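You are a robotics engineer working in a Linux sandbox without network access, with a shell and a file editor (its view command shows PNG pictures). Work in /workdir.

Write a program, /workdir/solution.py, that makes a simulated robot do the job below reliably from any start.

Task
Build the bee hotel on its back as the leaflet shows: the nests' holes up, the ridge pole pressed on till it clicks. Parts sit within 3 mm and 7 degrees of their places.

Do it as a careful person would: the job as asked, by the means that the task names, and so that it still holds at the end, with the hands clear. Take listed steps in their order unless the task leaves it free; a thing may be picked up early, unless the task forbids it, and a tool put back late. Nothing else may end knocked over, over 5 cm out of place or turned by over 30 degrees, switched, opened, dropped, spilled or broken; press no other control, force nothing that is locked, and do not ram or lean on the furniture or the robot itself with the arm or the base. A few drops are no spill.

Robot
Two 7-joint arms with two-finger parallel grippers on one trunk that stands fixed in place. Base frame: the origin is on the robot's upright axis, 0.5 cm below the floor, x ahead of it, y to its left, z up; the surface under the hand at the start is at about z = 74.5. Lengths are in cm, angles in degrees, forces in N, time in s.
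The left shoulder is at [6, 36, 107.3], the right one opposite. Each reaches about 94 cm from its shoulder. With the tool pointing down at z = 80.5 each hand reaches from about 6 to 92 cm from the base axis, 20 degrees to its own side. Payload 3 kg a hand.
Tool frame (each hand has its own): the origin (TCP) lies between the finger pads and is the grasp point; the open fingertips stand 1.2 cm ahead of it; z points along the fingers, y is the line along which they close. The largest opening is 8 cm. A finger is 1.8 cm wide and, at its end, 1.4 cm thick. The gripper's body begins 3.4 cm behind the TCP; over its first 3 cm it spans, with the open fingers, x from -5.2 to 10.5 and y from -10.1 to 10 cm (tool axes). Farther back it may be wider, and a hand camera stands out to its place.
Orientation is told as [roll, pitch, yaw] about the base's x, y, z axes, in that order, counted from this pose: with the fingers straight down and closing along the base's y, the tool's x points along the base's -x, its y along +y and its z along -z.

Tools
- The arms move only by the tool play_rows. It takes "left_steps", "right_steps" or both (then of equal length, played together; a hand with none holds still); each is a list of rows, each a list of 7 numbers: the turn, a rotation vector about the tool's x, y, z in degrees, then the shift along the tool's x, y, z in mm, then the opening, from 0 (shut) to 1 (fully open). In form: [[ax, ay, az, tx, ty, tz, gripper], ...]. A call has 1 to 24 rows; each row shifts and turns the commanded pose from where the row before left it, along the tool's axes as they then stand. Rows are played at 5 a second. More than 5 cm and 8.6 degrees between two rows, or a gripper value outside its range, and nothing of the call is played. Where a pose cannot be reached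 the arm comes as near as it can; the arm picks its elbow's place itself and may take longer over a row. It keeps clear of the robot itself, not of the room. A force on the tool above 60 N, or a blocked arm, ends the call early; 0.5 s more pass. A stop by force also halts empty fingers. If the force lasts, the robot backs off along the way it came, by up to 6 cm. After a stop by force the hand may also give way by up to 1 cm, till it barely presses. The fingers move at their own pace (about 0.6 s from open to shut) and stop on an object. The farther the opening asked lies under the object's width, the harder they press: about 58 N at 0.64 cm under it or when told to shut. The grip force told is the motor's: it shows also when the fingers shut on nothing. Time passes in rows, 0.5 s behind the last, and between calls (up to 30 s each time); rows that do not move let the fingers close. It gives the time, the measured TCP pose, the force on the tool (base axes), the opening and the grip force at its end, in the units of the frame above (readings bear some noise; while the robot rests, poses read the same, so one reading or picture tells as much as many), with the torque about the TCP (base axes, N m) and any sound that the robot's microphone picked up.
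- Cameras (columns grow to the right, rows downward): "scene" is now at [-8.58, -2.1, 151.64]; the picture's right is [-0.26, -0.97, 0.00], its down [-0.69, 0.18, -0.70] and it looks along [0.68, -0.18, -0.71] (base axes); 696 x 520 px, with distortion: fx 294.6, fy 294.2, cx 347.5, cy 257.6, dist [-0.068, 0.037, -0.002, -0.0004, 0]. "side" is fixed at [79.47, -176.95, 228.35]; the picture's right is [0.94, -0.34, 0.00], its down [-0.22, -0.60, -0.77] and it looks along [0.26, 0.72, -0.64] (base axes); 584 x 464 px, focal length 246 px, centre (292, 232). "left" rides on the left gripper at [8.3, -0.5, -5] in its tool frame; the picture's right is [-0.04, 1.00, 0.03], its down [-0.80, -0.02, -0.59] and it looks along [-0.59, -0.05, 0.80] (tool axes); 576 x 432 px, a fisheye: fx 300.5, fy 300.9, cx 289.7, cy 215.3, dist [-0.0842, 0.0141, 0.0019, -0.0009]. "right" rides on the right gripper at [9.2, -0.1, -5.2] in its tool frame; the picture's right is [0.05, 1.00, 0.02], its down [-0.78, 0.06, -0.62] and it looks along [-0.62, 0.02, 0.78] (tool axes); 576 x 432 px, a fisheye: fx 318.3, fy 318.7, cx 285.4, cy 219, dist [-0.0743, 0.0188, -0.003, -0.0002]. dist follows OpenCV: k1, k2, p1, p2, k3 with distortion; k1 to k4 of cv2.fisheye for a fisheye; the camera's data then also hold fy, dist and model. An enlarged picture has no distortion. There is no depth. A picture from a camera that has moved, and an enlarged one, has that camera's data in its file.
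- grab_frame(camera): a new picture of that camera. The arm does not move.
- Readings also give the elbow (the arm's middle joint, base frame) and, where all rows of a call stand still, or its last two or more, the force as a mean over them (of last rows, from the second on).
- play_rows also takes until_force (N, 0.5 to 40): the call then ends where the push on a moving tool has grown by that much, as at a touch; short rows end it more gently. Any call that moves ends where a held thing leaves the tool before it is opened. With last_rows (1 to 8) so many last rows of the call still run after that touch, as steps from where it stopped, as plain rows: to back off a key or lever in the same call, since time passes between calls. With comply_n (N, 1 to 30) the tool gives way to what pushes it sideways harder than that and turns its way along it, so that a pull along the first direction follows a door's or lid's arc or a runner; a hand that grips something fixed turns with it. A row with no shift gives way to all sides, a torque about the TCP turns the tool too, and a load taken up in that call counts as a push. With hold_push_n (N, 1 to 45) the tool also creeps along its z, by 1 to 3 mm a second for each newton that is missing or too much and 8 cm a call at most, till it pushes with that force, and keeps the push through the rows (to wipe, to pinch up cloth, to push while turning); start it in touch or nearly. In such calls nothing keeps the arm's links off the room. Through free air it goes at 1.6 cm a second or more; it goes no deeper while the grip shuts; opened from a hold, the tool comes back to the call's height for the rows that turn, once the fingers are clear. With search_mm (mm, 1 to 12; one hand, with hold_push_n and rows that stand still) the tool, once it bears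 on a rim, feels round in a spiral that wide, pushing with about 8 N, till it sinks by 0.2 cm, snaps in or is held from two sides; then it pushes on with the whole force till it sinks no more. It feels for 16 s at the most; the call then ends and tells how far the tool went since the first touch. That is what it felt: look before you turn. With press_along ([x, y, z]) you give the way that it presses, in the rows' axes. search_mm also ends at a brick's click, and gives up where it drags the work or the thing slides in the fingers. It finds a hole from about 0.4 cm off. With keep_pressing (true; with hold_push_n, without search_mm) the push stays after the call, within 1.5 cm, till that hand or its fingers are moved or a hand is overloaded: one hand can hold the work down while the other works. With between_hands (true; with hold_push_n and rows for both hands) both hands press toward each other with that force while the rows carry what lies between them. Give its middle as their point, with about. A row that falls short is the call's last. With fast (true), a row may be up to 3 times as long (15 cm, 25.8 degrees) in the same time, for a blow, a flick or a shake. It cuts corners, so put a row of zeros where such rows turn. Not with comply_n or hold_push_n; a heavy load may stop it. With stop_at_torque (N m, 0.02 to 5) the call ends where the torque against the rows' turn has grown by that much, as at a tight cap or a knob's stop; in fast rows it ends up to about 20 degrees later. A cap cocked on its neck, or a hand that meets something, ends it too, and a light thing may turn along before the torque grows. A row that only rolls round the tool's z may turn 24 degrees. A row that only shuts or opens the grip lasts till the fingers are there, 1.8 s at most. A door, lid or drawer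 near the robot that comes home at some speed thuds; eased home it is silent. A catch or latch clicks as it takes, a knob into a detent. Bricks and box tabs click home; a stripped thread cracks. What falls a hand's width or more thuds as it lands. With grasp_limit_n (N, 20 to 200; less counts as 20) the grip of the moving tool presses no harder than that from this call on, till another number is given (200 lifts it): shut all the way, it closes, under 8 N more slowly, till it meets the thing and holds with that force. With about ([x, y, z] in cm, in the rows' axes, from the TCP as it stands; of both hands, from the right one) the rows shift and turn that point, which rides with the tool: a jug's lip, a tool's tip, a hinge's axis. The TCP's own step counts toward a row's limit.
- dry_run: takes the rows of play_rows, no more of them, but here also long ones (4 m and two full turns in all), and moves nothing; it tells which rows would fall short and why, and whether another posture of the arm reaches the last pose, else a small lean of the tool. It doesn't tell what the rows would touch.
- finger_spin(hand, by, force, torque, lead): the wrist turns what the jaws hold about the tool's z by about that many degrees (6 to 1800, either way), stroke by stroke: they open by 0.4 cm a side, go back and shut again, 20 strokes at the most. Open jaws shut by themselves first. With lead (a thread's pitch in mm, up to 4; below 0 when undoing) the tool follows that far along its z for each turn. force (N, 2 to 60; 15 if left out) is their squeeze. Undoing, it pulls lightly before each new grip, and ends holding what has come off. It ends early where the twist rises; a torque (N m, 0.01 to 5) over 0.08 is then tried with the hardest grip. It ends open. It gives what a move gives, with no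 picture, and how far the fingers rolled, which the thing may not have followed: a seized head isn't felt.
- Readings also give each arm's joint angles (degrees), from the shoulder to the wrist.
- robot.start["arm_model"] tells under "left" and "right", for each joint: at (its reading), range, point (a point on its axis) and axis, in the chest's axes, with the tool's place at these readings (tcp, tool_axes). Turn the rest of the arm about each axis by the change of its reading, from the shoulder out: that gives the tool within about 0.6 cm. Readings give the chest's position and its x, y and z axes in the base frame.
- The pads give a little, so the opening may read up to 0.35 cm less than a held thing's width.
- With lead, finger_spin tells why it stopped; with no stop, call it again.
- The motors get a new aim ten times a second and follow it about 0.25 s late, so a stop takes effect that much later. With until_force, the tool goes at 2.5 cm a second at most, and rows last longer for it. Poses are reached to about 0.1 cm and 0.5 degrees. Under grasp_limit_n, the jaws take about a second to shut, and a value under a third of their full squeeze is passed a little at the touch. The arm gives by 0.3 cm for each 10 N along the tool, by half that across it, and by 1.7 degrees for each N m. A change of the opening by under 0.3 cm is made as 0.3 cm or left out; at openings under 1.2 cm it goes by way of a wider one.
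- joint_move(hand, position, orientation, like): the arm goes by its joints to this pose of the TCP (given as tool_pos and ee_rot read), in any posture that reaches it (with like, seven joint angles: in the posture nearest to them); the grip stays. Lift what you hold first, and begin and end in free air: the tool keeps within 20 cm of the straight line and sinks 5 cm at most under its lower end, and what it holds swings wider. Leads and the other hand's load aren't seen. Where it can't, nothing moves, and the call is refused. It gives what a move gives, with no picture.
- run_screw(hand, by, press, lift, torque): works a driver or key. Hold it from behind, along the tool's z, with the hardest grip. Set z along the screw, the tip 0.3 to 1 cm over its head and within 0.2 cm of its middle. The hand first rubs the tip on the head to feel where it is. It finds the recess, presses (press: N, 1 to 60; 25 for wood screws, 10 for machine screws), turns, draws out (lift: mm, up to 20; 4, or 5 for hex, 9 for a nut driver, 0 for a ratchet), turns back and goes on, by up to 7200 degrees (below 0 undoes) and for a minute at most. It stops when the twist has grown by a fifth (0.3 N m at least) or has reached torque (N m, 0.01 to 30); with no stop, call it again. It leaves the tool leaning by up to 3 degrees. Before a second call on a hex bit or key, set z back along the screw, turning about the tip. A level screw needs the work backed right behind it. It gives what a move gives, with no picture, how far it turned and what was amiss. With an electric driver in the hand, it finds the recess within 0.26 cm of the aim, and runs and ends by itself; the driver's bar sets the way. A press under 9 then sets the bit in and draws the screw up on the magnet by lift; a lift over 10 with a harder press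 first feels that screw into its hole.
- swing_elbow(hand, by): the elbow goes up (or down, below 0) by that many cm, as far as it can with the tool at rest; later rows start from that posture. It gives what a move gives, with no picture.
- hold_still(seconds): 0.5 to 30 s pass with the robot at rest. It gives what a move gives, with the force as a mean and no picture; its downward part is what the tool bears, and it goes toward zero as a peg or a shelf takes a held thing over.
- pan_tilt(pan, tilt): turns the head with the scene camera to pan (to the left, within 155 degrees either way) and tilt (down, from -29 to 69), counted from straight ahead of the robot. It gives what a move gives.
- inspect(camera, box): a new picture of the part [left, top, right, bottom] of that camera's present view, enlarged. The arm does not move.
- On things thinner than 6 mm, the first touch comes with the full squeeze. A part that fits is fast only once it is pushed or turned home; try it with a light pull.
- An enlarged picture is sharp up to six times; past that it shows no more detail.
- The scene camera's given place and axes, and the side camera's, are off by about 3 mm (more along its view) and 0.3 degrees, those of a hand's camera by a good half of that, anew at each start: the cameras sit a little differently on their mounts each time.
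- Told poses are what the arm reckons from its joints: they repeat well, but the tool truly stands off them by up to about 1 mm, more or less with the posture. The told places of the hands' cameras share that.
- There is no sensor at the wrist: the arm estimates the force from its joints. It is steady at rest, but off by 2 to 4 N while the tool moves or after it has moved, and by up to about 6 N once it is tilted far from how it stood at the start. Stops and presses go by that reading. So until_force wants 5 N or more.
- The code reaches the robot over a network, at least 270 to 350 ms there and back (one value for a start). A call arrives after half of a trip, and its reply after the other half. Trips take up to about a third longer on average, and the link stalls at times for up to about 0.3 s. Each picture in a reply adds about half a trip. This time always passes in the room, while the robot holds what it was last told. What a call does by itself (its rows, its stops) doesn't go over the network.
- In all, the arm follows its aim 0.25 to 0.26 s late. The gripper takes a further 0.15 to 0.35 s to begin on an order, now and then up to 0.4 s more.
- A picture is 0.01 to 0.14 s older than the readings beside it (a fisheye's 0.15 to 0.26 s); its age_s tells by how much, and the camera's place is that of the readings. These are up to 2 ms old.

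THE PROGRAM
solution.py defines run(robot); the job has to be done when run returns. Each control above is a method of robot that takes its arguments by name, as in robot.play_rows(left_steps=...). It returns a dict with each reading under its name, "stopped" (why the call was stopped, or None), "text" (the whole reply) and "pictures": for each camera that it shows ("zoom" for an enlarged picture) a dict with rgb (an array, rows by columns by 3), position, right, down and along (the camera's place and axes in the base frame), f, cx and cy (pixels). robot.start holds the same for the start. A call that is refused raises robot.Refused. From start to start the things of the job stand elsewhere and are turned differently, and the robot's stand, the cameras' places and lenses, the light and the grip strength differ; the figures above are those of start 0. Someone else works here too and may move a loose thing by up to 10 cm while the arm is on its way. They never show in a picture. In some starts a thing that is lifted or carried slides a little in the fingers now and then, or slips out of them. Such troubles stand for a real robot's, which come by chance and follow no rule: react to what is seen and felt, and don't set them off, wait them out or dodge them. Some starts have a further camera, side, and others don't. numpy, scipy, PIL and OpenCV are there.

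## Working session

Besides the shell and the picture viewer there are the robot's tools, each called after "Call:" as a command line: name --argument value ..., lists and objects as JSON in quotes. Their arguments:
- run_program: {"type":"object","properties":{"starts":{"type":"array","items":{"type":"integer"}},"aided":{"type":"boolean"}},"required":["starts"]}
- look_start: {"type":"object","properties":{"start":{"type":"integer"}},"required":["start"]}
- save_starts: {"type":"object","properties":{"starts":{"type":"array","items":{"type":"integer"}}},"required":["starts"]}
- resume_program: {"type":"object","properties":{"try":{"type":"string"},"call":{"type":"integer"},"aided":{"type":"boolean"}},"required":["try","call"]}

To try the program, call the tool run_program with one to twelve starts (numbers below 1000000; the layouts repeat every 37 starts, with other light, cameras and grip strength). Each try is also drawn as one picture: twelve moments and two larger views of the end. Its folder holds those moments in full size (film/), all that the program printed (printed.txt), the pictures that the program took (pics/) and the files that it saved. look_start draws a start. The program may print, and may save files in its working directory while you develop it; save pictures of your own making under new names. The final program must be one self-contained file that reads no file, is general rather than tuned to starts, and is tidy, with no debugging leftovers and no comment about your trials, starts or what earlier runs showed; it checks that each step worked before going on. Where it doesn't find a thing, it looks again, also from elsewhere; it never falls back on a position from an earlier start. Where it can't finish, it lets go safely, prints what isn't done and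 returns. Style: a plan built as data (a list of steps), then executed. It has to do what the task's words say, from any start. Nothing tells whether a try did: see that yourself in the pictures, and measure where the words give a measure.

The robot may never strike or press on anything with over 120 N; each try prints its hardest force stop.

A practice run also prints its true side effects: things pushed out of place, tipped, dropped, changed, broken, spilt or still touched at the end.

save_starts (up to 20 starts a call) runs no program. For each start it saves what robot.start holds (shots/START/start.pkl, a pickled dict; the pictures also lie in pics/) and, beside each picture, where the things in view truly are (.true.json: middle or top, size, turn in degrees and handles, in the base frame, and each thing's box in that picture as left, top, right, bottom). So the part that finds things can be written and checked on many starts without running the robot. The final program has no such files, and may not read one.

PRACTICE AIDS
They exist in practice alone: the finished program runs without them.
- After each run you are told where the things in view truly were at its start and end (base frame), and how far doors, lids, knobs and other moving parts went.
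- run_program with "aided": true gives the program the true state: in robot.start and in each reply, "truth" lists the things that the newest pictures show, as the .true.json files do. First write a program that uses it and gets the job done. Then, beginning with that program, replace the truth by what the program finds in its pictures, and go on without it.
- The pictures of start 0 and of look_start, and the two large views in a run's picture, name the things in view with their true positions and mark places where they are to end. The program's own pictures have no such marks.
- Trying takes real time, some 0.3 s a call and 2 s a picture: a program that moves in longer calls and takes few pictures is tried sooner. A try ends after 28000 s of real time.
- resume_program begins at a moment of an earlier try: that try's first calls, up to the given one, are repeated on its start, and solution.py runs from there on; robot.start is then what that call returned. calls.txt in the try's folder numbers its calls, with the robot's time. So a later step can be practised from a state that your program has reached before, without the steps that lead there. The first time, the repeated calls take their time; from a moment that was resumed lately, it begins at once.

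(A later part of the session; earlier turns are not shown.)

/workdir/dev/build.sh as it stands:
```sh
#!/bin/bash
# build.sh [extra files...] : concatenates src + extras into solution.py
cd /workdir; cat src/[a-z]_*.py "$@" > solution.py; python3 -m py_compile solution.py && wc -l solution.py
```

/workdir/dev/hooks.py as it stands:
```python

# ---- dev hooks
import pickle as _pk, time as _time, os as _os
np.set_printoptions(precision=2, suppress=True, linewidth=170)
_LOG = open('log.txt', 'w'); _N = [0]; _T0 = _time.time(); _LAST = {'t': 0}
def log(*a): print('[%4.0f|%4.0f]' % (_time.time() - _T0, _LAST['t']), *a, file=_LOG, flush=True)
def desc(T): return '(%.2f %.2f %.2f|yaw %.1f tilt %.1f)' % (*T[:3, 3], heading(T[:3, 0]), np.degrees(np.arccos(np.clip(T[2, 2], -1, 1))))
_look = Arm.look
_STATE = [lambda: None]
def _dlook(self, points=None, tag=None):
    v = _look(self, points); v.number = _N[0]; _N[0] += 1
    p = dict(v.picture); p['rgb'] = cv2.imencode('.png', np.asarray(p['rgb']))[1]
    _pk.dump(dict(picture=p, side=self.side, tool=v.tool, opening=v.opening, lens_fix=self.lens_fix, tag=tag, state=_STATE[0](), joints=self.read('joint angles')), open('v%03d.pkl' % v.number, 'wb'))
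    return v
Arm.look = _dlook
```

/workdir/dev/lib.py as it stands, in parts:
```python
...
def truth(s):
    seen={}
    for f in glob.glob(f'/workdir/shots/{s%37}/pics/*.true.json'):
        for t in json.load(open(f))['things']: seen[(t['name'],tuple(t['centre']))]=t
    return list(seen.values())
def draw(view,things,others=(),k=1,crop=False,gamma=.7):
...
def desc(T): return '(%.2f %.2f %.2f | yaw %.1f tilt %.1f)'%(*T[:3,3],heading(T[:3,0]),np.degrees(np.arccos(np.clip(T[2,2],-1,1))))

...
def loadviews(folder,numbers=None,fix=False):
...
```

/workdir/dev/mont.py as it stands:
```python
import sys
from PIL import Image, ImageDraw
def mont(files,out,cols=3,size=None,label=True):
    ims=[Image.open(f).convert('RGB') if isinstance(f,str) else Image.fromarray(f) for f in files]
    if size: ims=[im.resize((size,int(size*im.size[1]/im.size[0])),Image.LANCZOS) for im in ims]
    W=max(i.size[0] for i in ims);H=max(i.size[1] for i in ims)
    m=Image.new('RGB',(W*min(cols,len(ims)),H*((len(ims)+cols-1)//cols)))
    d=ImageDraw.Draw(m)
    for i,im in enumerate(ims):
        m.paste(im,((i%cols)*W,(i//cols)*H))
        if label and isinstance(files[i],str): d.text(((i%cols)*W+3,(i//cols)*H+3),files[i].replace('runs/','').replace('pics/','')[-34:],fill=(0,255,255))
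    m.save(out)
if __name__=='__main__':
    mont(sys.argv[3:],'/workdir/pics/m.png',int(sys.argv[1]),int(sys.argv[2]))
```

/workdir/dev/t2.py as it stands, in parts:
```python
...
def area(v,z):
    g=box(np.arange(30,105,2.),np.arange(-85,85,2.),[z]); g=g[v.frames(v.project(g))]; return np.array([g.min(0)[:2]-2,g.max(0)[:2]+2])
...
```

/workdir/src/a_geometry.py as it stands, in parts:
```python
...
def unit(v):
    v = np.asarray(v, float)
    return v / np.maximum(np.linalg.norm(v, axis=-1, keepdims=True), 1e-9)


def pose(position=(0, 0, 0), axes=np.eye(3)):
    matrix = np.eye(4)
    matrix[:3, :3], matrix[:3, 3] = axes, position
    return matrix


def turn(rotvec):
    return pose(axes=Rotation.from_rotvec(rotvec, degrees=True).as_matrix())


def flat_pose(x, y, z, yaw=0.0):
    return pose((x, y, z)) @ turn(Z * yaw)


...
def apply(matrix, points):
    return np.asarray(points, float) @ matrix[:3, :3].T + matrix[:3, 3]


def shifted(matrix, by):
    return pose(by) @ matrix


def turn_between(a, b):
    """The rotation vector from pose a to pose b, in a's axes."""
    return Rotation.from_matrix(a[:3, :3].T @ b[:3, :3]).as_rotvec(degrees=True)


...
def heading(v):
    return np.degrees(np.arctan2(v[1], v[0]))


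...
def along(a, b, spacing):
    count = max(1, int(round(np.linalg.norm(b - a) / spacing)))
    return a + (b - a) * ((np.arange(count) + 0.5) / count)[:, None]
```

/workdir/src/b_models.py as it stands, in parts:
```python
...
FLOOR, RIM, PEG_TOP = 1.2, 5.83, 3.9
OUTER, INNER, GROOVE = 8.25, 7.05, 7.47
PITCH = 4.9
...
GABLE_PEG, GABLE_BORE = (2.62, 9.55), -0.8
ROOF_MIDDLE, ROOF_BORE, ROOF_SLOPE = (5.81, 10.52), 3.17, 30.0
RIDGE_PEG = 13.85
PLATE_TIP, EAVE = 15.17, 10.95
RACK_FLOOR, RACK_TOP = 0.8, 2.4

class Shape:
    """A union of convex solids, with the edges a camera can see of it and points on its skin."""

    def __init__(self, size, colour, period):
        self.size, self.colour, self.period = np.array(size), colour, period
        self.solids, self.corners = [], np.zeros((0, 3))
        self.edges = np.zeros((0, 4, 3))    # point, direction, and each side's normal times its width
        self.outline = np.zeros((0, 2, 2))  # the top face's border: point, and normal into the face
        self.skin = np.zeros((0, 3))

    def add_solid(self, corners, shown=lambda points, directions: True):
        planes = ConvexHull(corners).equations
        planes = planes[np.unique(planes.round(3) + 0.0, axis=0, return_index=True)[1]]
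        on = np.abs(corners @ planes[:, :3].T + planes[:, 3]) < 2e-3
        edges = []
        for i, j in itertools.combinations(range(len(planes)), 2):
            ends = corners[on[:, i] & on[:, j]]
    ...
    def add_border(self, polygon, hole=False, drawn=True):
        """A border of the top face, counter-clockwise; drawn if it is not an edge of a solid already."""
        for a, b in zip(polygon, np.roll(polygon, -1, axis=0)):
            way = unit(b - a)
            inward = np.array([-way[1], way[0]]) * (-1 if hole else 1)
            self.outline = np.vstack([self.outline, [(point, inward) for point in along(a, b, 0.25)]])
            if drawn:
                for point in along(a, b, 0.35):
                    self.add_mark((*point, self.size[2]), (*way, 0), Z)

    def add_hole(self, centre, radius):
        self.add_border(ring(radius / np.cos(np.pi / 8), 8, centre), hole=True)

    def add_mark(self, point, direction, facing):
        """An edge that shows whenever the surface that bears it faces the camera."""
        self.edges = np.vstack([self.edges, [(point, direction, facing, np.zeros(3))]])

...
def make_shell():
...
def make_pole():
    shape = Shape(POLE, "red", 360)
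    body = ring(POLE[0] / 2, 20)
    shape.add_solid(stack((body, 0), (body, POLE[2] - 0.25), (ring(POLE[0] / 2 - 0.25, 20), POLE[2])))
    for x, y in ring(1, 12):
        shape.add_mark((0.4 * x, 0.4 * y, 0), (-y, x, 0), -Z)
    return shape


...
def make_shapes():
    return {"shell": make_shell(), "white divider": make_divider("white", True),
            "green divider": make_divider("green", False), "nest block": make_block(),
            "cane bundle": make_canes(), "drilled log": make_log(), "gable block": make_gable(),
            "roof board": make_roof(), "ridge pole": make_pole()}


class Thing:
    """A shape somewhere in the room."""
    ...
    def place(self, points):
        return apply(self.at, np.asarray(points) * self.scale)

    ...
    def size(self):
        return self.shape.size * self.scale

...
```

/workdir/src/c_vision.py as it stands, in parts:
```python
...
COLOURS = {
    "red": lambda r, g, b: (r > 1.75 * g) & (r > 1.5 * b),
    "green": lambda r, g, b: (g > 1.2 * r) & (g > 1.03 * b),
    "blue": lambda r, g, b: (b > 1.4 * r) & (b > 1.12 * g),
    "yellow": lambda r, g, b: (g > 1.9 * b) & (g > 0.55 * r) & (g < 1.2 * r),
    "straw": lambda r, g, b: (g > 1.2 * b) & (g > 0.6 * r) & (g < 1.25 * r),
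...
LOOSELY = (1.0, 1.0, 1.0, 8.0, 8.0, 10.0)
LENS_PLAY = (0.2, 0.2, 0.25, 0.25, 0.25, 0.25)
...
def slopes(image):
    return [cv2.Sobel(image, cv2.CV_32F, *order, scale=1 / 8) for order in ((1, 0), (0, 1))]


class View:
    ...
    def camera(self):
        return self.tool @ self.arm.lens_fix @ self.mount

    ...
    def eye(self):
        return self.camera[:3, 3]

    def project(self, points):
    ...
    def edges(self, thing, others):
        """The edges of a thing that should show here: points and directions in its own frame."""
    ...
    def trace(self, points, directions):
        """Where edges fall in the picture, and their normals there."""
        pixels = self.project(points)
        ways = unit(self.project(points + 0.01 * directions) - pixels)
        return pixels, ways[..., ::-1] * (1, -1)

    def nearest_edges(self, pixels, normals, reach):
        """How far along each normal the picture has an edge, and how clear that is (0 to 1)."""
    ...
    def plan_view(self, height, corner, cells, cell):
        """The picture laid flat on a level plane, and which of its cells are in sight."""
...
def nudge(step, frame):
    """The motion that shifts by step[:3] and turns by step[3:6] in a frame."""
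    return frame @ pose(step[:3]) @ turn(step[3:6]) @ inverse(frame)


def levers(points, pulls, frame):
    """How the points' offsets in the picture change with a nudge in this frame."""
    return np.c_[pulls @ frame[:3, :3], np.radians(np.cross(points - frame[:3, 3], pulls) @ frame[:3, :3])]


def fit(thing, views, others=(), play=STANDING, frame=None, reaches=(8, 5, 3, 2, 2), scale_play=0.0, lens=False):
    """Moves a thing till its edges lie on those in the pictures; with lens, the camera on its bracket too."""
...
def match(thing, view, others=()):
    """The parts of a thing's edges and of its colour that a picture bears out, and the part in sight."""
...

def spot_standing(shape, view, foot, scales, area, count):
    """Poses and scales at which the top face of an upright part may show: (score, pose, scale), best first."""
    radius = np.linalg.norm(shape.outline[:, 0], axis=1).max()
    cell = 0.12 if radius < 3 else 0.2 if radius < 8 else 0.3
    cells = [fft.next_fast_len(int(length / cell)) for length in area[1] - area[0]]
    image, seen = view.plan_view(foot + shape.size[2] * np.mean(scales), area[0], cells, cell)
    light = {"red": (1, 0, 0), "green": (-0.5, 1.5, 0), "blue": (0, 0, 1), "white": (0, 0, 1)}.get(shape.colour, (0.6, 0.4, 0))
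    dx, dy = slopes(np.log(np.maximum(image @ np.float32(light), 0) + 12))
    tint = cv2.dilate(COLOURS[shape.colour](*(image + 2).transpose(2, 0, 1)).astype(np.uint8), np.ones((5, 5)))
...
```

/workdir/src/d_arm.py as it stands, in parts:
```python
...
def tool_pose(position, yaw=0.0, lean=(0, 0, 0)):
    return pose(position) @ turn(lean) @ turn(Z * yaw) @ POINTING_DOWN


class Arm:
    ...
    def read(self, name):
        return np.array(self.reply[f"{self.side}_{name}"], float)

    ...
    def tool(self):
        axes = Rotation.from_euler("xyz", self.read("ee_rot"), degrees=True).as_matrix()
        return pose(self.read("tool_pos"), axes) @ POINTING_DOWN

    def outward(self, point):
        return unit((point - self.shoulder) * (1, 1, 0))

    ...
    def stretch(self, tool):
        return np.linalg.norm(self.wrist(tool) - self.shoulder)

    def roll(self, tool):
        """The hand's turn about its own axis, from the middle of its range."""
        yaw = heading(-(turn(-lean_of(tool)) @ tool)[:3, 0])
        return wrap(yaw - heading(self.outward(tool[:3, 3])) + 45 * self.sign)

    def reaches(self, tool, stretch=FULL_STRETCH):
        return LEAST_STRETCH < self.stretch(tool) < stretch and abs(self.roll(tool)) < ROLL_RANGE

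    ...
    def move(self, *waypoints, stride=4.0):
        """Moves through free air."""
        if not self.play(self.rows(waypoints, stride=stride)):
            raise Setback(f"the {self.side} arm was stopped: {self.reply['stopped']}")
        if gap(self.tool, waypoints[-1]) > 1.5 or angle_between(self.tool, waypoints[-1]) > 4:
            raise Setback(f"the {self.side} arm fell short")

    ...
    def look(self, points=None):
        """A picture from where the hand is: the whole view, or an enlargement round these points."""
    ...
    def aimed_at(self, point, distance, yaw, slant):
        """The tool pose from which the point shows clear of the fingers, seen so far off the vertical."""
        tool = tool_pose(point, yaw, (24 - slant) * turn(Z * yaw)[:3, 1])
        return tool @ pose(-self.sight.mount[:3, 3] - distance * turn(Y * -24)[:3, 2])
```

```bash
cd /workdir && python3 - <<'E'
s=open('src/b_models.py').read()
s=s.replace('''class Shape:''','''# A way to stand or lie on the table, with the outline that then shows from above, and its height.
Rest = namedtuple("Rest", "pose outline height period")


def border(polygon):
    """Points round a counter-clockwise polygon, each with the normal that points inward."""
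    return np.array([(point, unit(b - a)[::-1] * (-1, 1))
                     for a, b in zip(polygon, np.roll(polygon, -1, axis=0)) for point in along(a, b, 0.25)])


class Shape:''')
s=s.replace('''        self.skin = np.zeros((0, 3))

''','''        self.skin = np.zeros((0, 3))
        self.lying = []

    @property
    def upright(self):
        return Rest(np.eye(4), self.outline, self.size[2], self.period)

''')
a=s.index("        for a, b in zip(polygon, np.roll(polygon, -1, axis=0)):\n            way"); b=s.index("    def add_hole")
s=s[:a]+'''        self.outline = np.vstack([self.outline, border(polygon) * [[1], [-1 if hole else 1]]])
        for point, (x, y) in border(polygon) if drawn else ():
            self.add_mark((*point, self.size[2]), (y, -x, 0), Z)

    def add_lying(self, rotvec, rounded=False, period=180):
        corners = apply(turn(rotvec), self.corners)
        low, high = corners.min(axis=0), corners.max(axis=0)
        shift = -np.r_[(low + high)[:2] / 2, low[2]]
        flat = (corners + shift)[:, :2].round(2)
        self.lying.append(Rest(pose(shift) @ turn(rotvec), border(flat[ConvexHull(flat).vertices]),
                               (high - low)[2] / (2 if rounded else 1), period))

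'''+s[b:]
s=s.replace('''        shape.add_mark((0.4 * x, 0.4 * y, 0), (-y, x, 0), -Z)
''','''        shape.add_mark((0.4 * x, 0.4 * y, 0), (-y, x, 0), -Z)
    shape.add_lying(Y * 90, rounded=True)
''')
open('src/b_models.py','w').write(s)
s=open('src/c_vision.py').read()
a=s.index("def spot_standing")
s=s[:a]+'''def spot(shape, rest, view, foot, scales, area, count):
    """Where a part that rests this way may be, by its outline: (score, pose, scale), best first."""
    points, normals = (rest.outline @ (1, 1j)).T
    radius = np.abs(points).max()
    cell = 0.12 if radius < 3 else 0.2 if radius < 8 else 0.3
    cells = [fft.next_fast_len(int(length / cell)) for length in area[1] - area[0]]
    image, seen = view.plan_view(foot + rest.height * np.mean(scales), area[0], cells, cell)
    light = {"red": (1.5, -1, 0), "green": (-0.5, 1.5, 0), "blue": (0, 0, 1), "white": (0, 0, 1)}.get(shape.colour, (0.6, 0.4, 0))
    dx, dy = slopes(np.log(np.maximum(image @ np.float32(light), 0) + 12))
    tint = cv2.dilate(COLOURS[shape.colour](*(image + 2).transpose(2, 0, 1)).astype(np.uint8), np.ones((5, 5)))
    spectrum = fft.fft2(((dx + 1j * dy) / (np.hypot(dx, dy) + 0.05) * seen * tint).astype(np.complex64))
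    best, choice = np.zeros(image.shape[:2], np.float32), np.zeros(image.shape[:2], int)
    trials = list(itertools.product(scales, np.arange(0, rest.period, np.degrees(1.6 * cell / radius))))
    for index, (scale, yaw) in enumerate(trials):
        spin = np.exp(1j * np.radians(yaw))
        at = np.round(points * spin * scale / cell)
        template = np.zeros(spectrum.shape, np.complex64)
        np.add.at(template, (at.imag.astype(int), at.real.astype(int)), normals * spin / len(points))
        score = fft.ifft2(spectrum * fft.fft2(template).conj()).real
        choice[score > best] = index
        best = np.maximum(best, score)
    spots = []
    while len(spots) < count and best.max() > 0.3:
        row, column = np.unravel_index(best.argmax(), best.shape)
        scale, yaw = trials[choice[row, column]]
        at = flat_pose(*(area[0] + cell * np.array([column, row])), foot, yaw) @ scaled(rest.pose, scale)
        spots.append((best[row, column], at, scale))
        taken = points * np.exp(1j * np.radians(yaw)) / cell + complex(column, row)
        cv2.fillConvexPoly(best, cv2.convexHull(np.c_[taken.real, taken.imag].astype(np.int32)), 0)
    return spots


'''
open('src/c_vision.py','w').write(s)
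s=open('src/a_geometry.py').read()
s=s.replace('''def turn_between''','''def scaled(matrix, factor):
    return pose(matrix[:3, 3] * factor, matrix[:3, :3])


def turn_between''')
open('src/a_geometry.py','w').write(s)
E
cd dev; python3 - <<'E'
from lib import *
print([(s,[t['size'] for t in truth(s) if 'shell' in t['name']][0][1]) for s in range(37)])
for s in (0,1,2,5,9): print({t['name'][:10]:t['size'] for t in truth(s)})
E
cat > x_model.py <<'E'
def run(robot):
    arms={s:Arm(robot,s) for s in ('left','right')}
    T=robot.start['truth']; T=T['things'] if isinstance(T,dict) else T; log(T)
    S=make_shapes()
    for a in arms.values():
        t=a.tool; a.move(shifted(t,Z*(117-t[2,3])),tool_pose((36,58*a.sign,117)))
    sh=[t for t in T if 'shell' in t['name']][0]; table=sh['foot_top_z'][0]; k=sh['size'][1]/23.4
    a=arms['left']; found=[]
    for y in (40,5):
        a.move(tool_pose((52,y,117))); v=a.look([(41,y,78),(100,y,78)])
        for sc,at,s in spot(S['ridge pole'],S['ridge pole'].lying[0],v,table,(k,),np.array([[38,y-35],[100,y+35]]),3):
            th=Thing('',S['ridge pole'],at,k); fit(th,[v]); m=match(th,v); found.append((sc*m.edges*m.colour,desc(th.at),th)); log(found[-1][:2])
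    pole=max(found)[2]
    def tour(a,p,views,r,tag,dist):
        p=np.array(p,float)
        for yaw,slant in views:
            t=a.aimed_at(p,dist,yaw+heading(a.outward(p)),slant)
            if not a.reaches(t,70) or t[2,3]<table+13: log('skip',tag,yaw,slant); continue
            try: a.move(t)
            except Setback as e: log(e); continue
            a.look(p+np.vstack([np.eye(3),-np.eye(3)])*r,tag=(tag,p))
            if tag=='shell': a.look(tag=(tag,p))
    for a in arms.values():
        s=a.sign
        if a.stretch(tool_pose(sh['centre']))<72: tour(a,sh['centre'],[(0,5),(0,35),(s*60,25),(s*100,15),(-s*50,30),(-s*100,25),(-s*150,20),(-s*180,5)],12.5,'shell',30)
        for name in {t['name'] for t in T if 'shell' not in t['name']}:
            if (name in('slotted divider','gable block','roof board'))!=(s>0): continue
            for t in sorted((t for t in T if t['name']==name),key=lambda t:abs(a.stretch(tool_pose(t['centre']))-45))[:4 if 'divider' in name else 1:3]:
                tour(a,t['centre'],[(0,0),(0,42),(s*70,40),(-s*70,40),(-s*150,25)],max(t['size'])*.55,name,24)
        if s>0: tour(a,pole.middle,[(0,0),(0,40),(s*70,40),(-s*70,40),(-s*150,25),(-s*110,25)],5,'ridge pole',26)
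        a.move(tool_pose((36,58*a.sign,117)))
E
cd ..; dev/build.sh dev/hooks.py dev/x_model.py
```

```text
[(0, 23.4), (1, 23.0), (2, 23.1), (3, 24.3), (4, 22.9), (5, 22.9), (6, 23.4), (7, 23.1), (8, 21.7), (9, 22.0), (10, 23.5), (11, 22.8), (12, 21.9), (13, 21.6), (14, 22.7), (15, 23.4), (16, 21.9), (17, 22.2), (18, 21.9), (19, 22.0), (20, 21.5), (21, 21.7), (22, 23.7), (23, 22.0), (24, 22.2), (25, 21.6), (26, 22.0), (27, 22.4), (28, 23.9), (29, 23.2), (30, 24.4), (31, 23.3), (32, 21.9), (33, 23.4), (34, 22.1), (35, 23.0), (36, 22.1)]
{'bee hotel ': [21.9, 23.4, 5.8], 'slotted di': [14.6, 0.6, 4.4], 'drilled lo': [4.0, 4.0, 6.4], 'cane bundl': [4.0, 4.0, 6.4], 'slotted ne': [4.0, 4.0, 6.4], 'gable bloc': [14.5, 4.1, 4.4], 'roof board': [11.1, 1.4, 7.5]}
{'bee hotel ': [21.6, 23.0, 5.8], 'slotted di': [14.4, 0.6, 4.4], 'drilled lo': [3.9, 3.9, 6.4], 'cane bundl': [3.9, 3.9, 6.4], 'slotted ne': [4.0, 4.0, 6.4], 'gable bloc': [14.3, 4.1, 4.4], 'roof board': [10.9, 1.4, 7.4]}
{'bee hotel ': [21.7, 23.1, 5.8], 'slotted di': [14.4, 0.6, 4.4], 'drilled lo': [3.9, 3.9, 6.4], 'cane bundl': [3.9, 3.9, 6.4], 'slotted ne': [4.0, 4.0, 6.4], 'gable bloc': [14.3, 4.1, 4.4], 'roof board': [11.0, 1.4, 7.5]}
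{'bee hotel ': [21.5, 22.9, 5.7], 'slotted di': [14.3, 0.6, 4.3], 'drilled lo': [3.9, 3.9, 6.3], 'cane bundl': [3.9, 3.9, 6.3], 'slotted ne': [3.9, 3.9, 6.3], 'gable bloc': [14.2, 4.0, 4.3], 'roof board': [10.8, 1.4, 7.4]}
{'bee hotel ': [20.6, 22.0, 5.5], 'slotted di': [13.7, 0.6, 4.2], 'drilled lo': [3.7, 3.7, 6.1], 'cane bundl': [3.7, 3.7, 6.1], 'slotted ne': [3.8, 3.8, 6.1], 'gable bloc': [13.6, 3.9, 4.2], 'roof board': [10.4, 1.3, 7.1]}
782 solution.py
```

Call:
run_program --starts '[0,20]' --aided true

```text
start 0: the program ran to its end; ended at 252 s after 115 calls; force stops 0; side effects: none; picture: runs/009_start0/film.png
truly, at the start (base frame, cm): bee hotel shell middle [64.6, -27.9, 77.4], turned 100.0 degrees; slotted divider middle [50.2, 2.4, 77.5], turned 69.0 degrees; slotted divider middle [54.0, 1.0, 77.5], turned 69.0 degrees; slotted divider middle [57.8, -0.5, 77.5], turned 69.0 degrees; slotted divider middle [61.5, -1.9, 77.5], turned 69.0 degrees; drilled log middle [44.5, -64.5, 77.7], turned -57.0 degrees; cane bundle middle [48.8, -13.3, 77.7], turned -7.0 degrees; drilled log middle [44.6, -28.7, 77.7], turned -12.0 degrees; cane bundle middle [73.8, -49.2, 77.7], turned -16.0 degrees; slotted nest block middle [46.7, -46.2, 77.7], turned -14.0 degrees; cane bundle middle [51.3, -36.5, 77.7], turned -16.0 degrees; drilled log middle [58.3, -43.3, 77.7], turned -16.0 degrees; cane bundle middle [55.5, -56.2, 77.7], turned 17.0 degrees; drilled log middle [64.0, -54.0, 77.7], turned -37.0 degrees; gable block middle [80.1, 11.7, 76.7], turned 29.0 degrees; roof board middle [60.9, 16.7, 79.1], turned -119.0 degrees
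truly, at the end (base frame, cm): bee hotel shell middle [64.6, -27.9, 77.4], turned 100.0 degrees; slotted divider middle [50.2, 2.4, 77.5], turned 69.0 degrees; slotted divider middle [54.0, 1.0, 77.5], turned 69.0 degrees; slotted divider middle [57.8, -0.5, 77.5], turned 69.0 degrees; slotted divider middle [61.5, -1.9, 77.5], turned 69.0 degrees; drilled log middle [44.5, -64.5, 77.7], turned -57.0 degrees; cane bundle middle [48.8, -13.3, 77.7], turned -7.0 degrees; drilled log middle [44.6, -28.7, 77.7], turned -12.0 degrees; cane bundle middle [73.8, -49.2, 77.7], turned -16.0 degrees; slotted nest block middle [46.7, -46.2, 77.7], turned -14.0 degrees; cane bundle middle [51.3, -36.5, 77.7], turned -16.0 degrees; drilled log middle [58.3, -43.3, 77.7], turned -16.0 degrees; cane bundle middle [55.5, -56.2, 77.7], turned 17.0 degrees; drilled log middle [64.0, -54.0, 77.7], turned -37.0 degrees; gable block middle [80.1, 11.7, 76.7], turned 29.0 degrees; roof board middle [60.9, 16.7, 79.1], turned -119.0 degrees

start 20: the program ran to its end; ended at 277 s after 128 calls; force stops 0; side effects: none; picture: runs/009_start20/film.png
truly, at the start (base frame, cm): bee hotel shell middle [74.2, -4.4, 77.2], turned -119.0 degrees; slotted divider middle [61.1, 20.7, 77.3], turned 88.0 degrees; slotted divider middle [68.5, 20.4, 77.3], turned -92.0 degrees; slotted divider middle [64.8, 20.5, 77.3], turned -92.0 degrees; slotted divider middle [72.2, 20.2, 77.3], turned 88.0 degrees; drilled log middle [60.9, -33.8, 77.5], turned 4.0 degrees; cane bundle middle [51.7, -13.3, 77.5], turned -62.0 degrees; drilled log middle [56.8, -45.0, 77.5], turned -158.0 degrees; cane bundle middle [54.2, 1.9, 77.5], turned 98.0 degrees; slotted nest block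 middle [64.6, -52.6, 77.5], turned -121.0 degrees; cane bundle middle [50.1, -34.0, 77.5], turned 46.0 degrees; drilled log middle [72.9, -37.4, 77.5], turned -112.0 degrees; cane bundle middle [85.7, -25.1, 77.5], turned 158.0 degrees; drilled log middle [74.9, -31.5, 77.5], turned 160.0 degrees; gable block middle [78.3, 37.1, 76.6], turned -148.0 degrees; roof board middle [53.8, 37.6, 78.8], turned 105.0 degrees
truly, at the end (base frame, cm): bee hotel shell middle [74.2, -4.4, 77.2], turned -119.0 degrees; slotted divider middle [61.1, 20.7, 77.3], turned 88.0 degrees; slotted divider middle [68.5, 20.4, 77.3], turned -92.0 degrees; slotted divider middle [64.8, 20.5, 77.3], turned -92.0 degrees; slotted divider middle [72.2, 20.2, 77.3], turned 88.0 degrees; drilled log middle [60.9, -33.8, 77.5], turned 4.0 degrees; cane bundle middle [51.7, -13.3, 77.5], turned -62.0 degrees; drilled log middle [56.8, -45.0, 77.5], turned -158.0 degrees; cane bundle middle [54.2, 1.9, 77.5], turned 98.0 degrees; slotted nest block middle [64.6, -52.6, 77.5], turned -121.0 degrees; cane bundle middle [50.1, -34.0, 77.5], turned 46.0 degrees; drilled log middle [72.9, -37.4, 77.5], turned -112.0 degrees; cane bundle middle [85.7, -25.1, 77.5], turned 158.0 degrees; drilled log middle [74.9, -31.5, 77.5], turned 160.0 degrees; gable block middle [78.3, 37.1, 76.6], turned -148.0 degrees; roof board middle [53.8, 37.6, 78.8], turned 105.0 degrees
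```

```bash
cd /workdir/dev && cut -c1-150 ../runs/009_start*/log.txt | grep -v "name" ; cat > ba.py <<'E'
import lib
from lib import *
def getp(n): 
    return eval(n,lib.__dict__)
def setp(n,v):
    if '[' in n:
        b,i=n[:-1].split('['); t=list(lib.__dict__[b]); t[int(i)]=v; lib.__dict__[b]=tuple(t)
    else: lib.__dict__[n]=v
def ba(th,maker,V,names,arms=None,others=(),iters=(5,3,2,2,2,2),tilt=.01,zplay=1,viewplay=.04,quiet=False):
    """joint fit of pose, shape constants, lens and small per-view offsets"""
    sides=sorted({v.arm.side for v in V}) if arms else []
    n=6+len(names)+6*len(sides)+6*len(V); tot=np.zeros(n)
    sig=np.r_[1,1,zplay,tilt,tilt,10,[.5]*len(names),list(LENS_PLAY)*len(sides),([viewplay]*3+[.03]*3)*len(V)]
    for reach in iters:
        th.shape=maker(); base=th.shape.edges[:,0]; tree=cKDTree(base); D=[]
        for nm in names:
            v0=getp(nm)
            for e in (1e-3,-1e-3):
                setp(nm,v0+e); p=maker().edges[:,0]; setp(nm,v0)
                if len(p)==len(base): break
            d,i=cKDTree(p).query(base); D.append(np.where(d[:,None]<.01,(p[i]-base)/e,0))
        J=[];r=[];c=[];sp=[]; frame=pose(th.at[:3,3])
        for k,v in enumerate(V):
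            p,d=v.edges(th,others)
            if len(p)<5: continue
            idx=tree.query(p)[1]; P=th.place(p); px,nr=v.trace(P,d@th.at[:3,:3].T); off,cl=v.nearest_edges(px,nr,reach)
            pulls=np.column_stack([np.sum((v.project(P+.01*a)-px)*nr,1)/.01 for a in (X,Y,Z)])
            j=np.zeros((len(p),n)); j[:,:6]=levers(P,pulls,frame)
            for q,dd in enumerate(D): j[:,6+q]=np.sum(pulls*(dd[idx]@th.at[:3,:3].T),1)*th.scale
            o=6+len(names)
            if sides: s=sides.index(v.arm.side); j[:,o+6*s:o+6*s+6]=-levers(P,pulls,v.camera)
            o+=6*len(sides); j[:,o+6*k:o+6*k+6]=-levers(P,pulls,v.tool)
            J.append(j);r.append(off);c.append(cl);sp.append(np.hypot(.4,.01*np.linalg.norm(pulls,axis=1)))
        J,r,c,sp=map(np.concatenate,(J,r,c,sp)); st=np.zeros(n)
        for w in np.geomspace(reach*1.5,1.2,5):
            W=c/(2*sp)**2/(1+((r-J@st)/(w*sp))**2); H=J.T*W@J+np.diag(sig**-2.); st=np.linalg.solve(H,J.T@(W*r)-tot/sig**2)
        tot+=st; th.at=nudge(st,frame)@th.at; o=6+len(names)
        for q,nm in enumerate(names): setp(nm,getp(nm)+st[6+q])
        for s,h in enumerate(sides): arms[h].lens_fix=arms[h].lens_fix@nudge(st[o+6*s:],arms[h].sight.mount)
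        o+=6*len(sides)
        for k,v in enumerate(V): v.tool=v.tool@pose(st[o+6*k:o+6*k+3])@turn(st[o+6*k+3:o+6*k+6])
    th.shape=maker(); sd=np.sqrt(np.diag(np.linalg.inv(H)))
    if not quiet:
        print(th.kind,desc(th.at),'res %.2f'%np.median(np.abs(r-J@st)[c>.4]),' '.join('%s=%.3f(%.0f)'%(nm,getp(nm),1000*sd[6+q]) for q,nm in enumerate(names)),'views',np.abs(tot[o:].reshape(-1,6)).max(0))
        for h in sides: print('  lens',h,arms[h].lens_fix[:3,3],turn_between(np.eye(4),arms[h].lens_fix))
E
cat > t3.py <<'E'
from ba import *
out=[]
for s,k in ((0,1.),(20,21.5/23.4)):
    V,A=loadviews(f'/workdir/runs/009_start{s}'); t=[t for t in truth(s) if 'shell' in t['name']][0]; print(t)
    W=[v for v in V if v.tag and v.tag[0]=='shell']
    sh=Thing('shell',make_shell(),flat_pose(*t['centre'][:2],t['foot_top_z'][0],t['yaw'])@pose((0,-3.46*k,0)),k)
    fit(sh,W)
    ba(sh,make_shell,W,'FLOOR RIM OUTER INNER GROOVE PITCH GABLE_PEG[0] GABLE_PEG[1] ROOF_MIDDLE[0] ROOF_MIDDLE[1] ROOF_BORE ROOF_SLOPE RIDGE_PEG PLATE_TIP EAVE'.split(),A,iters=(8,5,4,4,3,3,2,2))
    out+=[draw(v,[sh],crop=True,k=2) for v in W[2:4]+W[6:7]]
mont(out,'/workdir/pics/m.png',3,600)
E
python3 t3.py
```

```text
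[   9|   0] (np.float64(0.06925137883715776), '(99.98 66.73 75.60|yaw -4.2 tilt 90.0)')
[   9|   0] (np.float64(0.12538876375986602), '(46.66 32.52 75.60|yaw -85.2 tilt 90.0)')
[   9|   0] (np.float64(0.15229197247847684), '(91.34 53.73 75.59|yaw 74.4 tilt 90.0)')
[  11|   0] (np.float64(0.5329755936975377), '(66.88 -7.34 75.60|yaw 178.0 tilt 90.0)')
[  11|   0] (np.float64(0.1548163440335357), '(40.81 1.76 75.60|yaw -104.8 tilt 90.0)')
[  11|   0] (np.float64(0.05676771091122932), '(71.65 -7.08 75.60|yaw 164.0 tilt 90.0)')
[  39|   0] skip slotted divider 0 0
[  52|   0] skip gable block 0 0
[  63|   0] skip gable block -150 25
[  63|   0] skip ridge pole 0 0
[  72|   0] skip ridge pole -150 25
[  72|   0] skip ridge pole -110 25
[ 105|   0] skip slotted nest block 0 42
[   8|   0] (np.float64(0.5245443282028038), '(77.59 13.07 75.51|yaw -154.5 tilt 90.0)')
[   8|   0] (np.float64(0.12808906187008068), '(89.75 62.90 75.50|yaw 110.9 tilt 90.0)')
[   8|   0] (np.float64(0.11825344702104557), '(87.39 64.54 75.51|yaw -41.2 tilt 90.0)')
[  11|   0] (np.float64(0.5352500674147044), '(77.49 12.80 75.51|yaw -161.2 tilt 90.0)')
[  11|   0] (np.float64(0.07401810954333704), '(73.85 12.21 75.51|yaw 38.2 tilt 90.0)')
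[  11|   0] (np.float64(0.0042509059496133724), '(75.34 -13.95 75.51|yaw -30.4 tilt 90.0)')
[  11|   0] skip shell 0 5
[  17|   0] skip shell 100 15
[  21|   0] skip shell -100 25
[  21|   0] skip shell -150 20
[  41|   0] skip slotted divider 0 0
[  54|   0] skip gable block 0 0
[  72|   0] skip roof board 0 42
[  81|   0] skip ridge pole 0 0
[  91|   0] skip ridge pole -150 25
[  91|   0] skip ridge pole -110 25
[  92|   0] skip shell 0 5
{'name': 'bee hotel shell', 'centre': [64.6, -27.9, 77.4], 'size': [21.9, 23.4, 5.8], 'yaw': 100.0, 'tilt': 0, 'foot_top_z': [74.5, 80.3], 'box': [13, 18, 180, 237]}
shell (68.16 -27.33 74.60 | yaw 99.7 tilt 0.1) res 0.21 FLOOR=1.201(334) RIM=5.822(334) OUTER=8.302(35) INNER=7.077(30) GROOVE=7.494(32) PITCH=4.934(21) GABLE_PEG[0]=2.663(12) GABLE_PEG[1]=9.683(41) ROOF_MIDDLE[0]=5.836(25) ROOF_MIDDLE[1]=10.602(45) ROOF_BORE=3.209(15) ROOF_SLOPE=31.818(35) RIDGE_PEG=14.089(60) PLATE_TIP=15.484(65) EAVE=11.190(48) views [0.04 0.04 0.05 0.01 0.03 0.01]
  lens right [ 0.23 -0.13 -0.28] [-0.05 -0.07  0.29]
{'name': 'bee hotel shell', 'centre': [74.2, -4.4, 77.2], 'size': [20.2, 21.5, 5.4], 'yaw': -119.0, 'tilt': 0, 'foot_top_z': [74.5, 79.9], 'box': [33, 130, 128, 258]}
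shell (71.29 -2.88 74.83 | yaw -119.6 tilt 0.1) res 0.21 FLOOR=1.288(336) RIM=5.794(336) OUTER=8.217(31) INNER=7.011(27) GROOVE=7.428(29) PITCH=4.881(19) GABLE_PEG[0]=2.625(13) GABLE_PEG[1]=9.568(37) ROOF_MIDDLE[0]=5.923(23) ROOF_MIDDLE[1]=10.591(40) ROOF_BORE=3.295(13) ROOF_SLOPE=31.810(33) RIDGE_PEG=13.971(54) PLATE_TIP=15.306(58) EAVE=11.052(42) views [0.08 0.13 0.42 0.04 0.03 0.02]
  lens left [ 0.06  0.28 -0.55] [ 0.02 -0.33  0.27]
  lens right [ 0.37 -0.01 -0.39] [-0.14 -0.23  0.15]
```

View /workdir/pics/m.png

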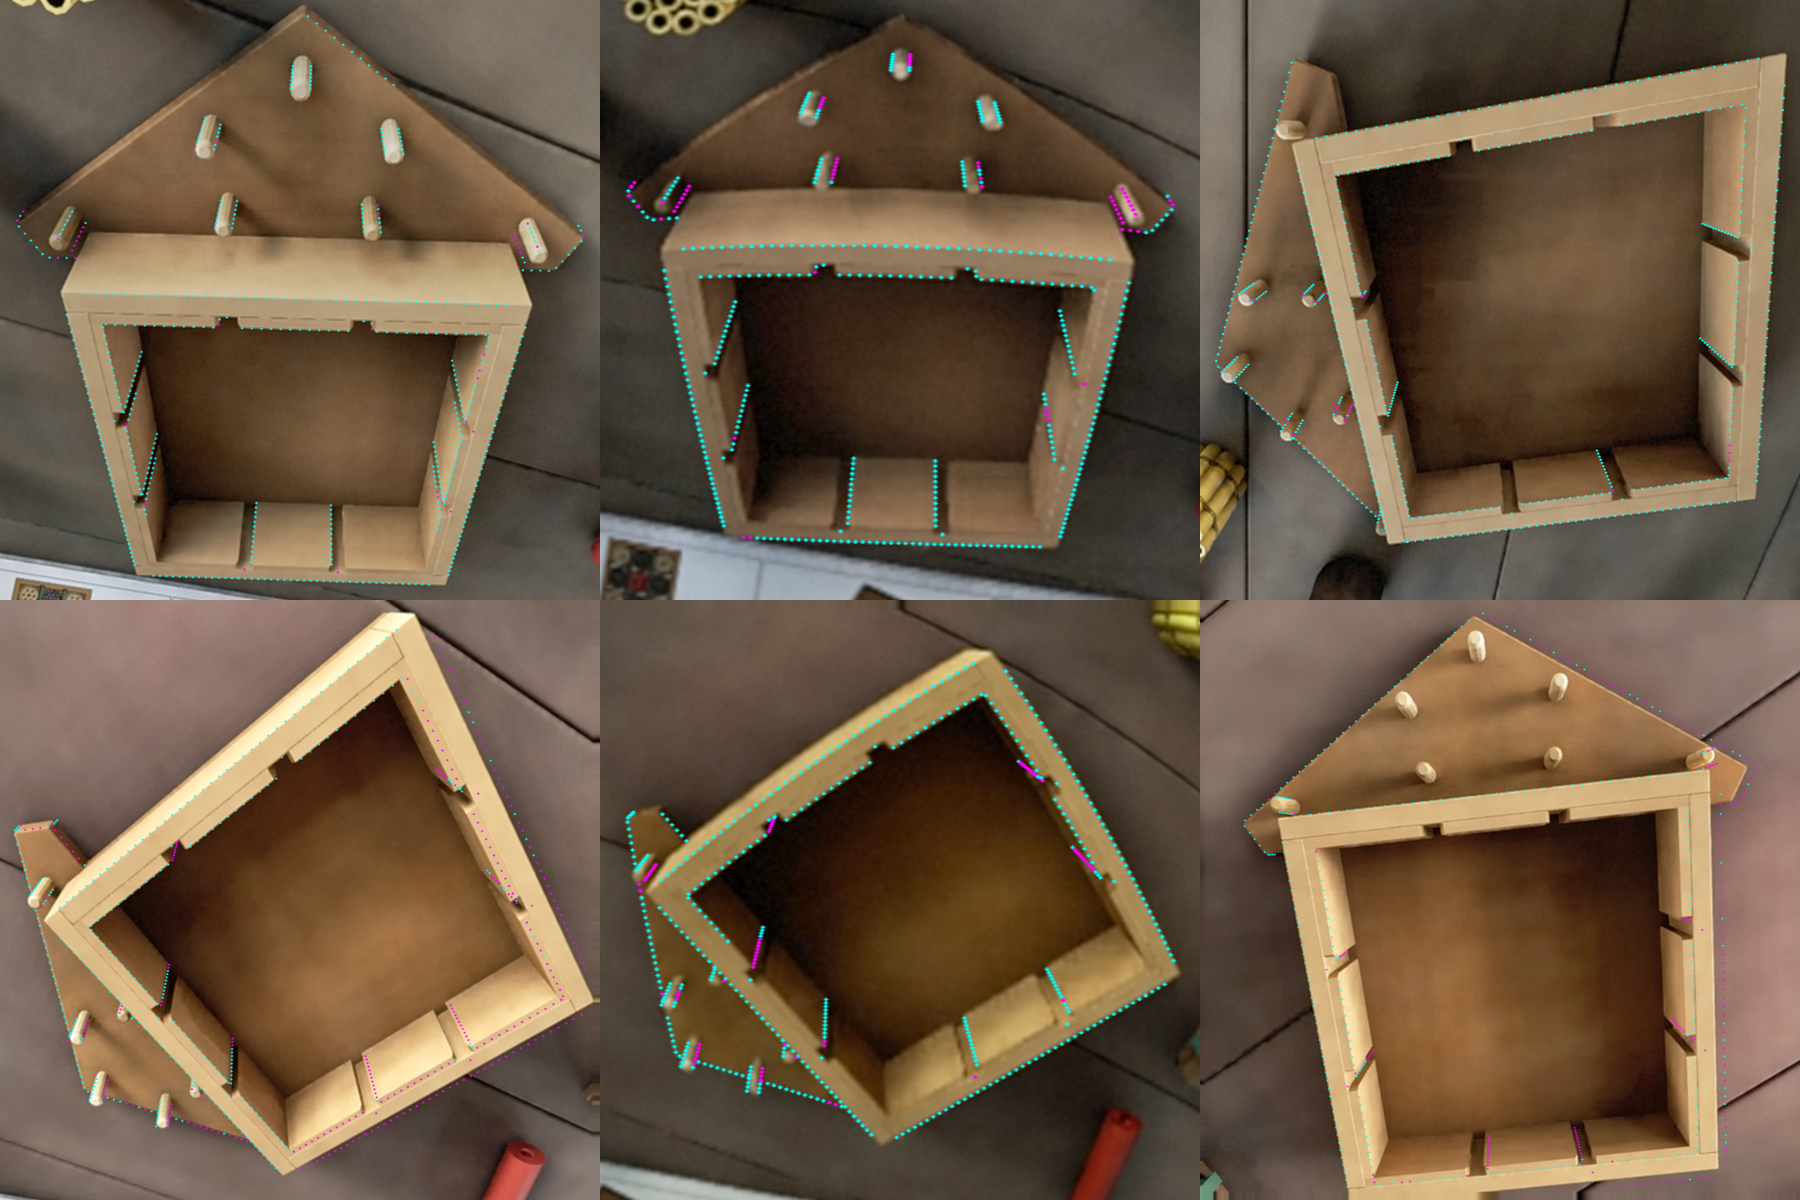

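```bash
cd /workdir/dev && python3 - <<'E'
s=open('/workdir/src/b_models.py').read()
s=s.replace("(5.81, 10.52), 3.17, 30.0","(5.92, 10.58), 3.3, 32.0").replace("RIDGE_PEG = 13.85","RIDGE_PEG = 14.0").replace("15.17, 10.95","15.36, 11.05")
open('/workdir/src/b_models.py','w').write(s)
E
cat > t4.py <<'E'
from ba import *
for s,k in ((0,1.),(20,21.5/23.4)):
    V,A=loadviews(f'/workdir/runs/009_start{s}'); t=[t for t in truth(s) if 'shell' in t['name']][0]
    W=[v for v in V if v.tag and v.tag[0]=='shell']
    for v in W:
        at=flat_pose(*t['centre'][:2],t['foot_top_z'][0],t['yaw'])@pose((0,-3.46*k,0))
        sh=Thing('shell',make_shell(),at,k*.985); f=v.picture['f']/300
        fit(sh,[v],play=LOOSELY,reaches=[int(r*f) for r in (7,7,5,4,3,2)]+[2,2])
        print(s,v.arm.side,v.picture['f'],v.picture['rgb'].shape[:2],v.picture['cx'],v.picture['cy'],(sh.place(Z*5.8)-apply(at,Z*5.8*k))@v.camera[:3,:3],turn_between(at,sh.at),np.round(match(sh,v),2))
E
python3 t4.py
```

```text
0 right 512.8 (576, 576) 294.2 479.6 [ 0.12  0.25 -0.31] [ 0.28  0.09 -0.04] [0.86 0.98 1.  ]
0 right 318.3 (432, 576) 285.4 219.0 [ 0.06  0.2  -0.33] [ 0.2   0.08 -0.02] [0.82 1.   1.  ]
0 right 504.6 (576, 576) 296.9 492.5 [ 0.11  0.24 -0.22] [ 0.15  0.15 -0.08] [0.85 1.   1.  ]
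0 right 318.3 (432, 576) 285.4 219.0 [ 0.03  0.2  -0.28] [ 0.39 -0.15  0.08] [0.87 0.99 1.  ]
0 right 668.0 (576, 576) 306.9 514.0 [ 0.22  0.28 -0.25] [ 0.45 -0.13 -0.05] [0.86 0.98 0.89]
0 right 318.3 (432, 576) 285.4 219.0 [ 0.18  0.24 -0.26] [ 0.5  -0.05 -0.08] [0.75 0.95 1.  ]
0 right 495.5 (576, 576) 286.2 485.0 [ 0.24  0.21 -0.31] [ 0.48 -0.03  0.01] [0.89 0.99 1.  ]
0 right 318.3 (432, 576) 285.4 219.0 [ 0.19  0.18 -0.33] [ 0.38 -0.18 -0.1 ] [0.83 0.98 1.  ]
0 right 589.3 (576, 576) 253.6 506.1 [ 0.08  0.22 -0.23] [ 0.21  0.2  -0.1 ] [0.84 1.   0.93]
0 right 318.3 (432, 576) 285.4 219.0 [ 0.04  0.19 -0.26] [ 0.32  0.46 -0.12] [0.75 0.98 1.  ]
0 right 533.6 (576, 576) 305.4 514.2 [ 0.03  0.13 -0.3 ] [ 0.42  0.36 -0.01] [0.85 1.   1.  ]
0 right 318.3 (432, 576) 285.4 219.0 [-0.   0.1 -0.3] [0.27 0.53 0.04] [0.78 1.   1.  ]
0 right 527.5 (576, 576) 271.1 505.7 [ 0.13  0.09 -0.31] [0.44 0.14 0.02] [0.91 0.96 0.97]
0 right 318.3 (432, 576) 285.4 219.0 [ 0.12  0.04 -0.35] [ 0.18 -0.17 -0.05] [0.81 0.99 1.  ]
0 right 514.3 (576, 576) 291.6 478.1 [ 0.17  0.1  -0.32] [ 0.46  0.23 -0.04] [0.87 1.   1.  ]
0 right 318.3 (432, 576) 285.4 219.0 [ 0.15  0.06 -0.33] [0.39 0.01 0.01] [0.78 0.99 1.  ]
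20 left 658.1 (576, 576) 252.1 459.5 [-0.38 -0.2   0.1 ] [-0.1  -0.16 -0.31] [0.91 0.9  0.94]
20 left 321.1 (432, 576) 297.2 219.4 [-0.42 -0.22  0.07] [-0.2  -0.4  -0.42] [0.85 0.91 1.  ]
20 left 563.5 (576, 576) 312.2 494.4 [-0.29 -0.31  0.04] [ 0.38 -0.48 -0.35] [0.86 0.95 1.  ]
20 left 321.1 (432, 576) 297.2 219.4 [-0.33 -0.33  0.02] [ 0.37 -0.72 -0.44] [0.79 0.92 1.  ]
20 left 489.5 (576, 576) 297.9 484.2 [-0.45 -0.13  0.16] [ 0.39  0.27 -0.16] [0.88 0.91 1.  ]
20 left 321.1 (432, 576) 297.2 219.4 [-0.47 -0.16  0.14] [ 0.14  0.27 -0.26] [0.81 0.91 1.  ]
20 left 680.0 (576, 576) 279.6 476.3 [-0.21 -0.18  0.06] [ 0.52 -0.07 -0.27] [0.89 0.95 0.99]
20 left 321.1 (432, 576) 297.2 219.4 [-0.26 -0.23  0.02] [ 0.52 -0.25 -0.32] [0.88 0.92 1.  ]
20 right 648.8 (576, 576) 340.4 390.0 [-0.    0.19 -0.06] [ 0.3  -0.29 -0.53] [0.88 0.95 0.94]
20 right 301.5 (432, 576) 305.3 220.4 [-0.05  0.18 -0.13] [ 0.15 -0.67 -0.55] [0.82 0.91 1.  ]
20 right 659.8 (576, 576) 290.1 419.4 [-0.06  0.17 -0.07] [ 0.11 -0.32 -0.44] [0.93 0.91 1.  ]
20 right 301.5 (432, 576) 305.3 220.4 [-0.1   0.14 -0.08] [-0.04 -0.65 -0.54] [0.83 0.84 1.  ]
20 right 595.0 (576, 576) 320.6 409.3 [-0.12  0.18 -0.05] [ 0.3  -0.11 -0.36] [0.89 0.92 1.  ]
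20 right 301.5 (432, 576) 305.3 220.4 [-0.15  0.14 -0.07] [ 0.07 -0.3  -0.51] [0.77 0.83 1.  ]
20 right 558.1 (576, 576) 295.3 416.2 [ 0.05  0.22 -0.1 ] [ 0.38 -0.35 -0.41] [0.84 0.98 1.  ]
20 right 301.5 (432, 576) 305.3 220.4 [ 0.    0.18 -0.1 ] [ 0.47 -0.44 -0.47] [0.86 0.86 1.  ]
20 right 730.0 (576, 576) 340.0 414.0 [ 0.08  0.26 -0.1 ] [ 0.36  0.05 -0.42] [0.92 0.96 0.99]
20 right 301.5 (432, 576) 305.3 220.4 [ 0.05  0.2  -0.12] [ 0.47  0.21 -0.57] [0.87 0.81 1.  ]
20 right 546.3 (576, 576) 306.1 413.0 [ 0.02  0.29 -0.05] [ 0.36  0.16 -0.38] [0.87 0.97 1.  ]
20 right 301.5 (432, 576) 305.3 220.4 [-0.01  0.26 -0.09] [ 0.41  0.16 -0.49] [0.82 0.83 1.  ]
20 right 664.6 (576, 576) 323.7 396.3 [-0.05  0.29 -0.07] [ 0.45  0.2  -0.4 ] [0.92 0.95 0.96]
20 right 301.5 (432, 576) 305.3 220.4 [-0.08  0.24 -0.12] [ 0.29  0.01 -0.41] [0.82 0.83 1.  ]
```

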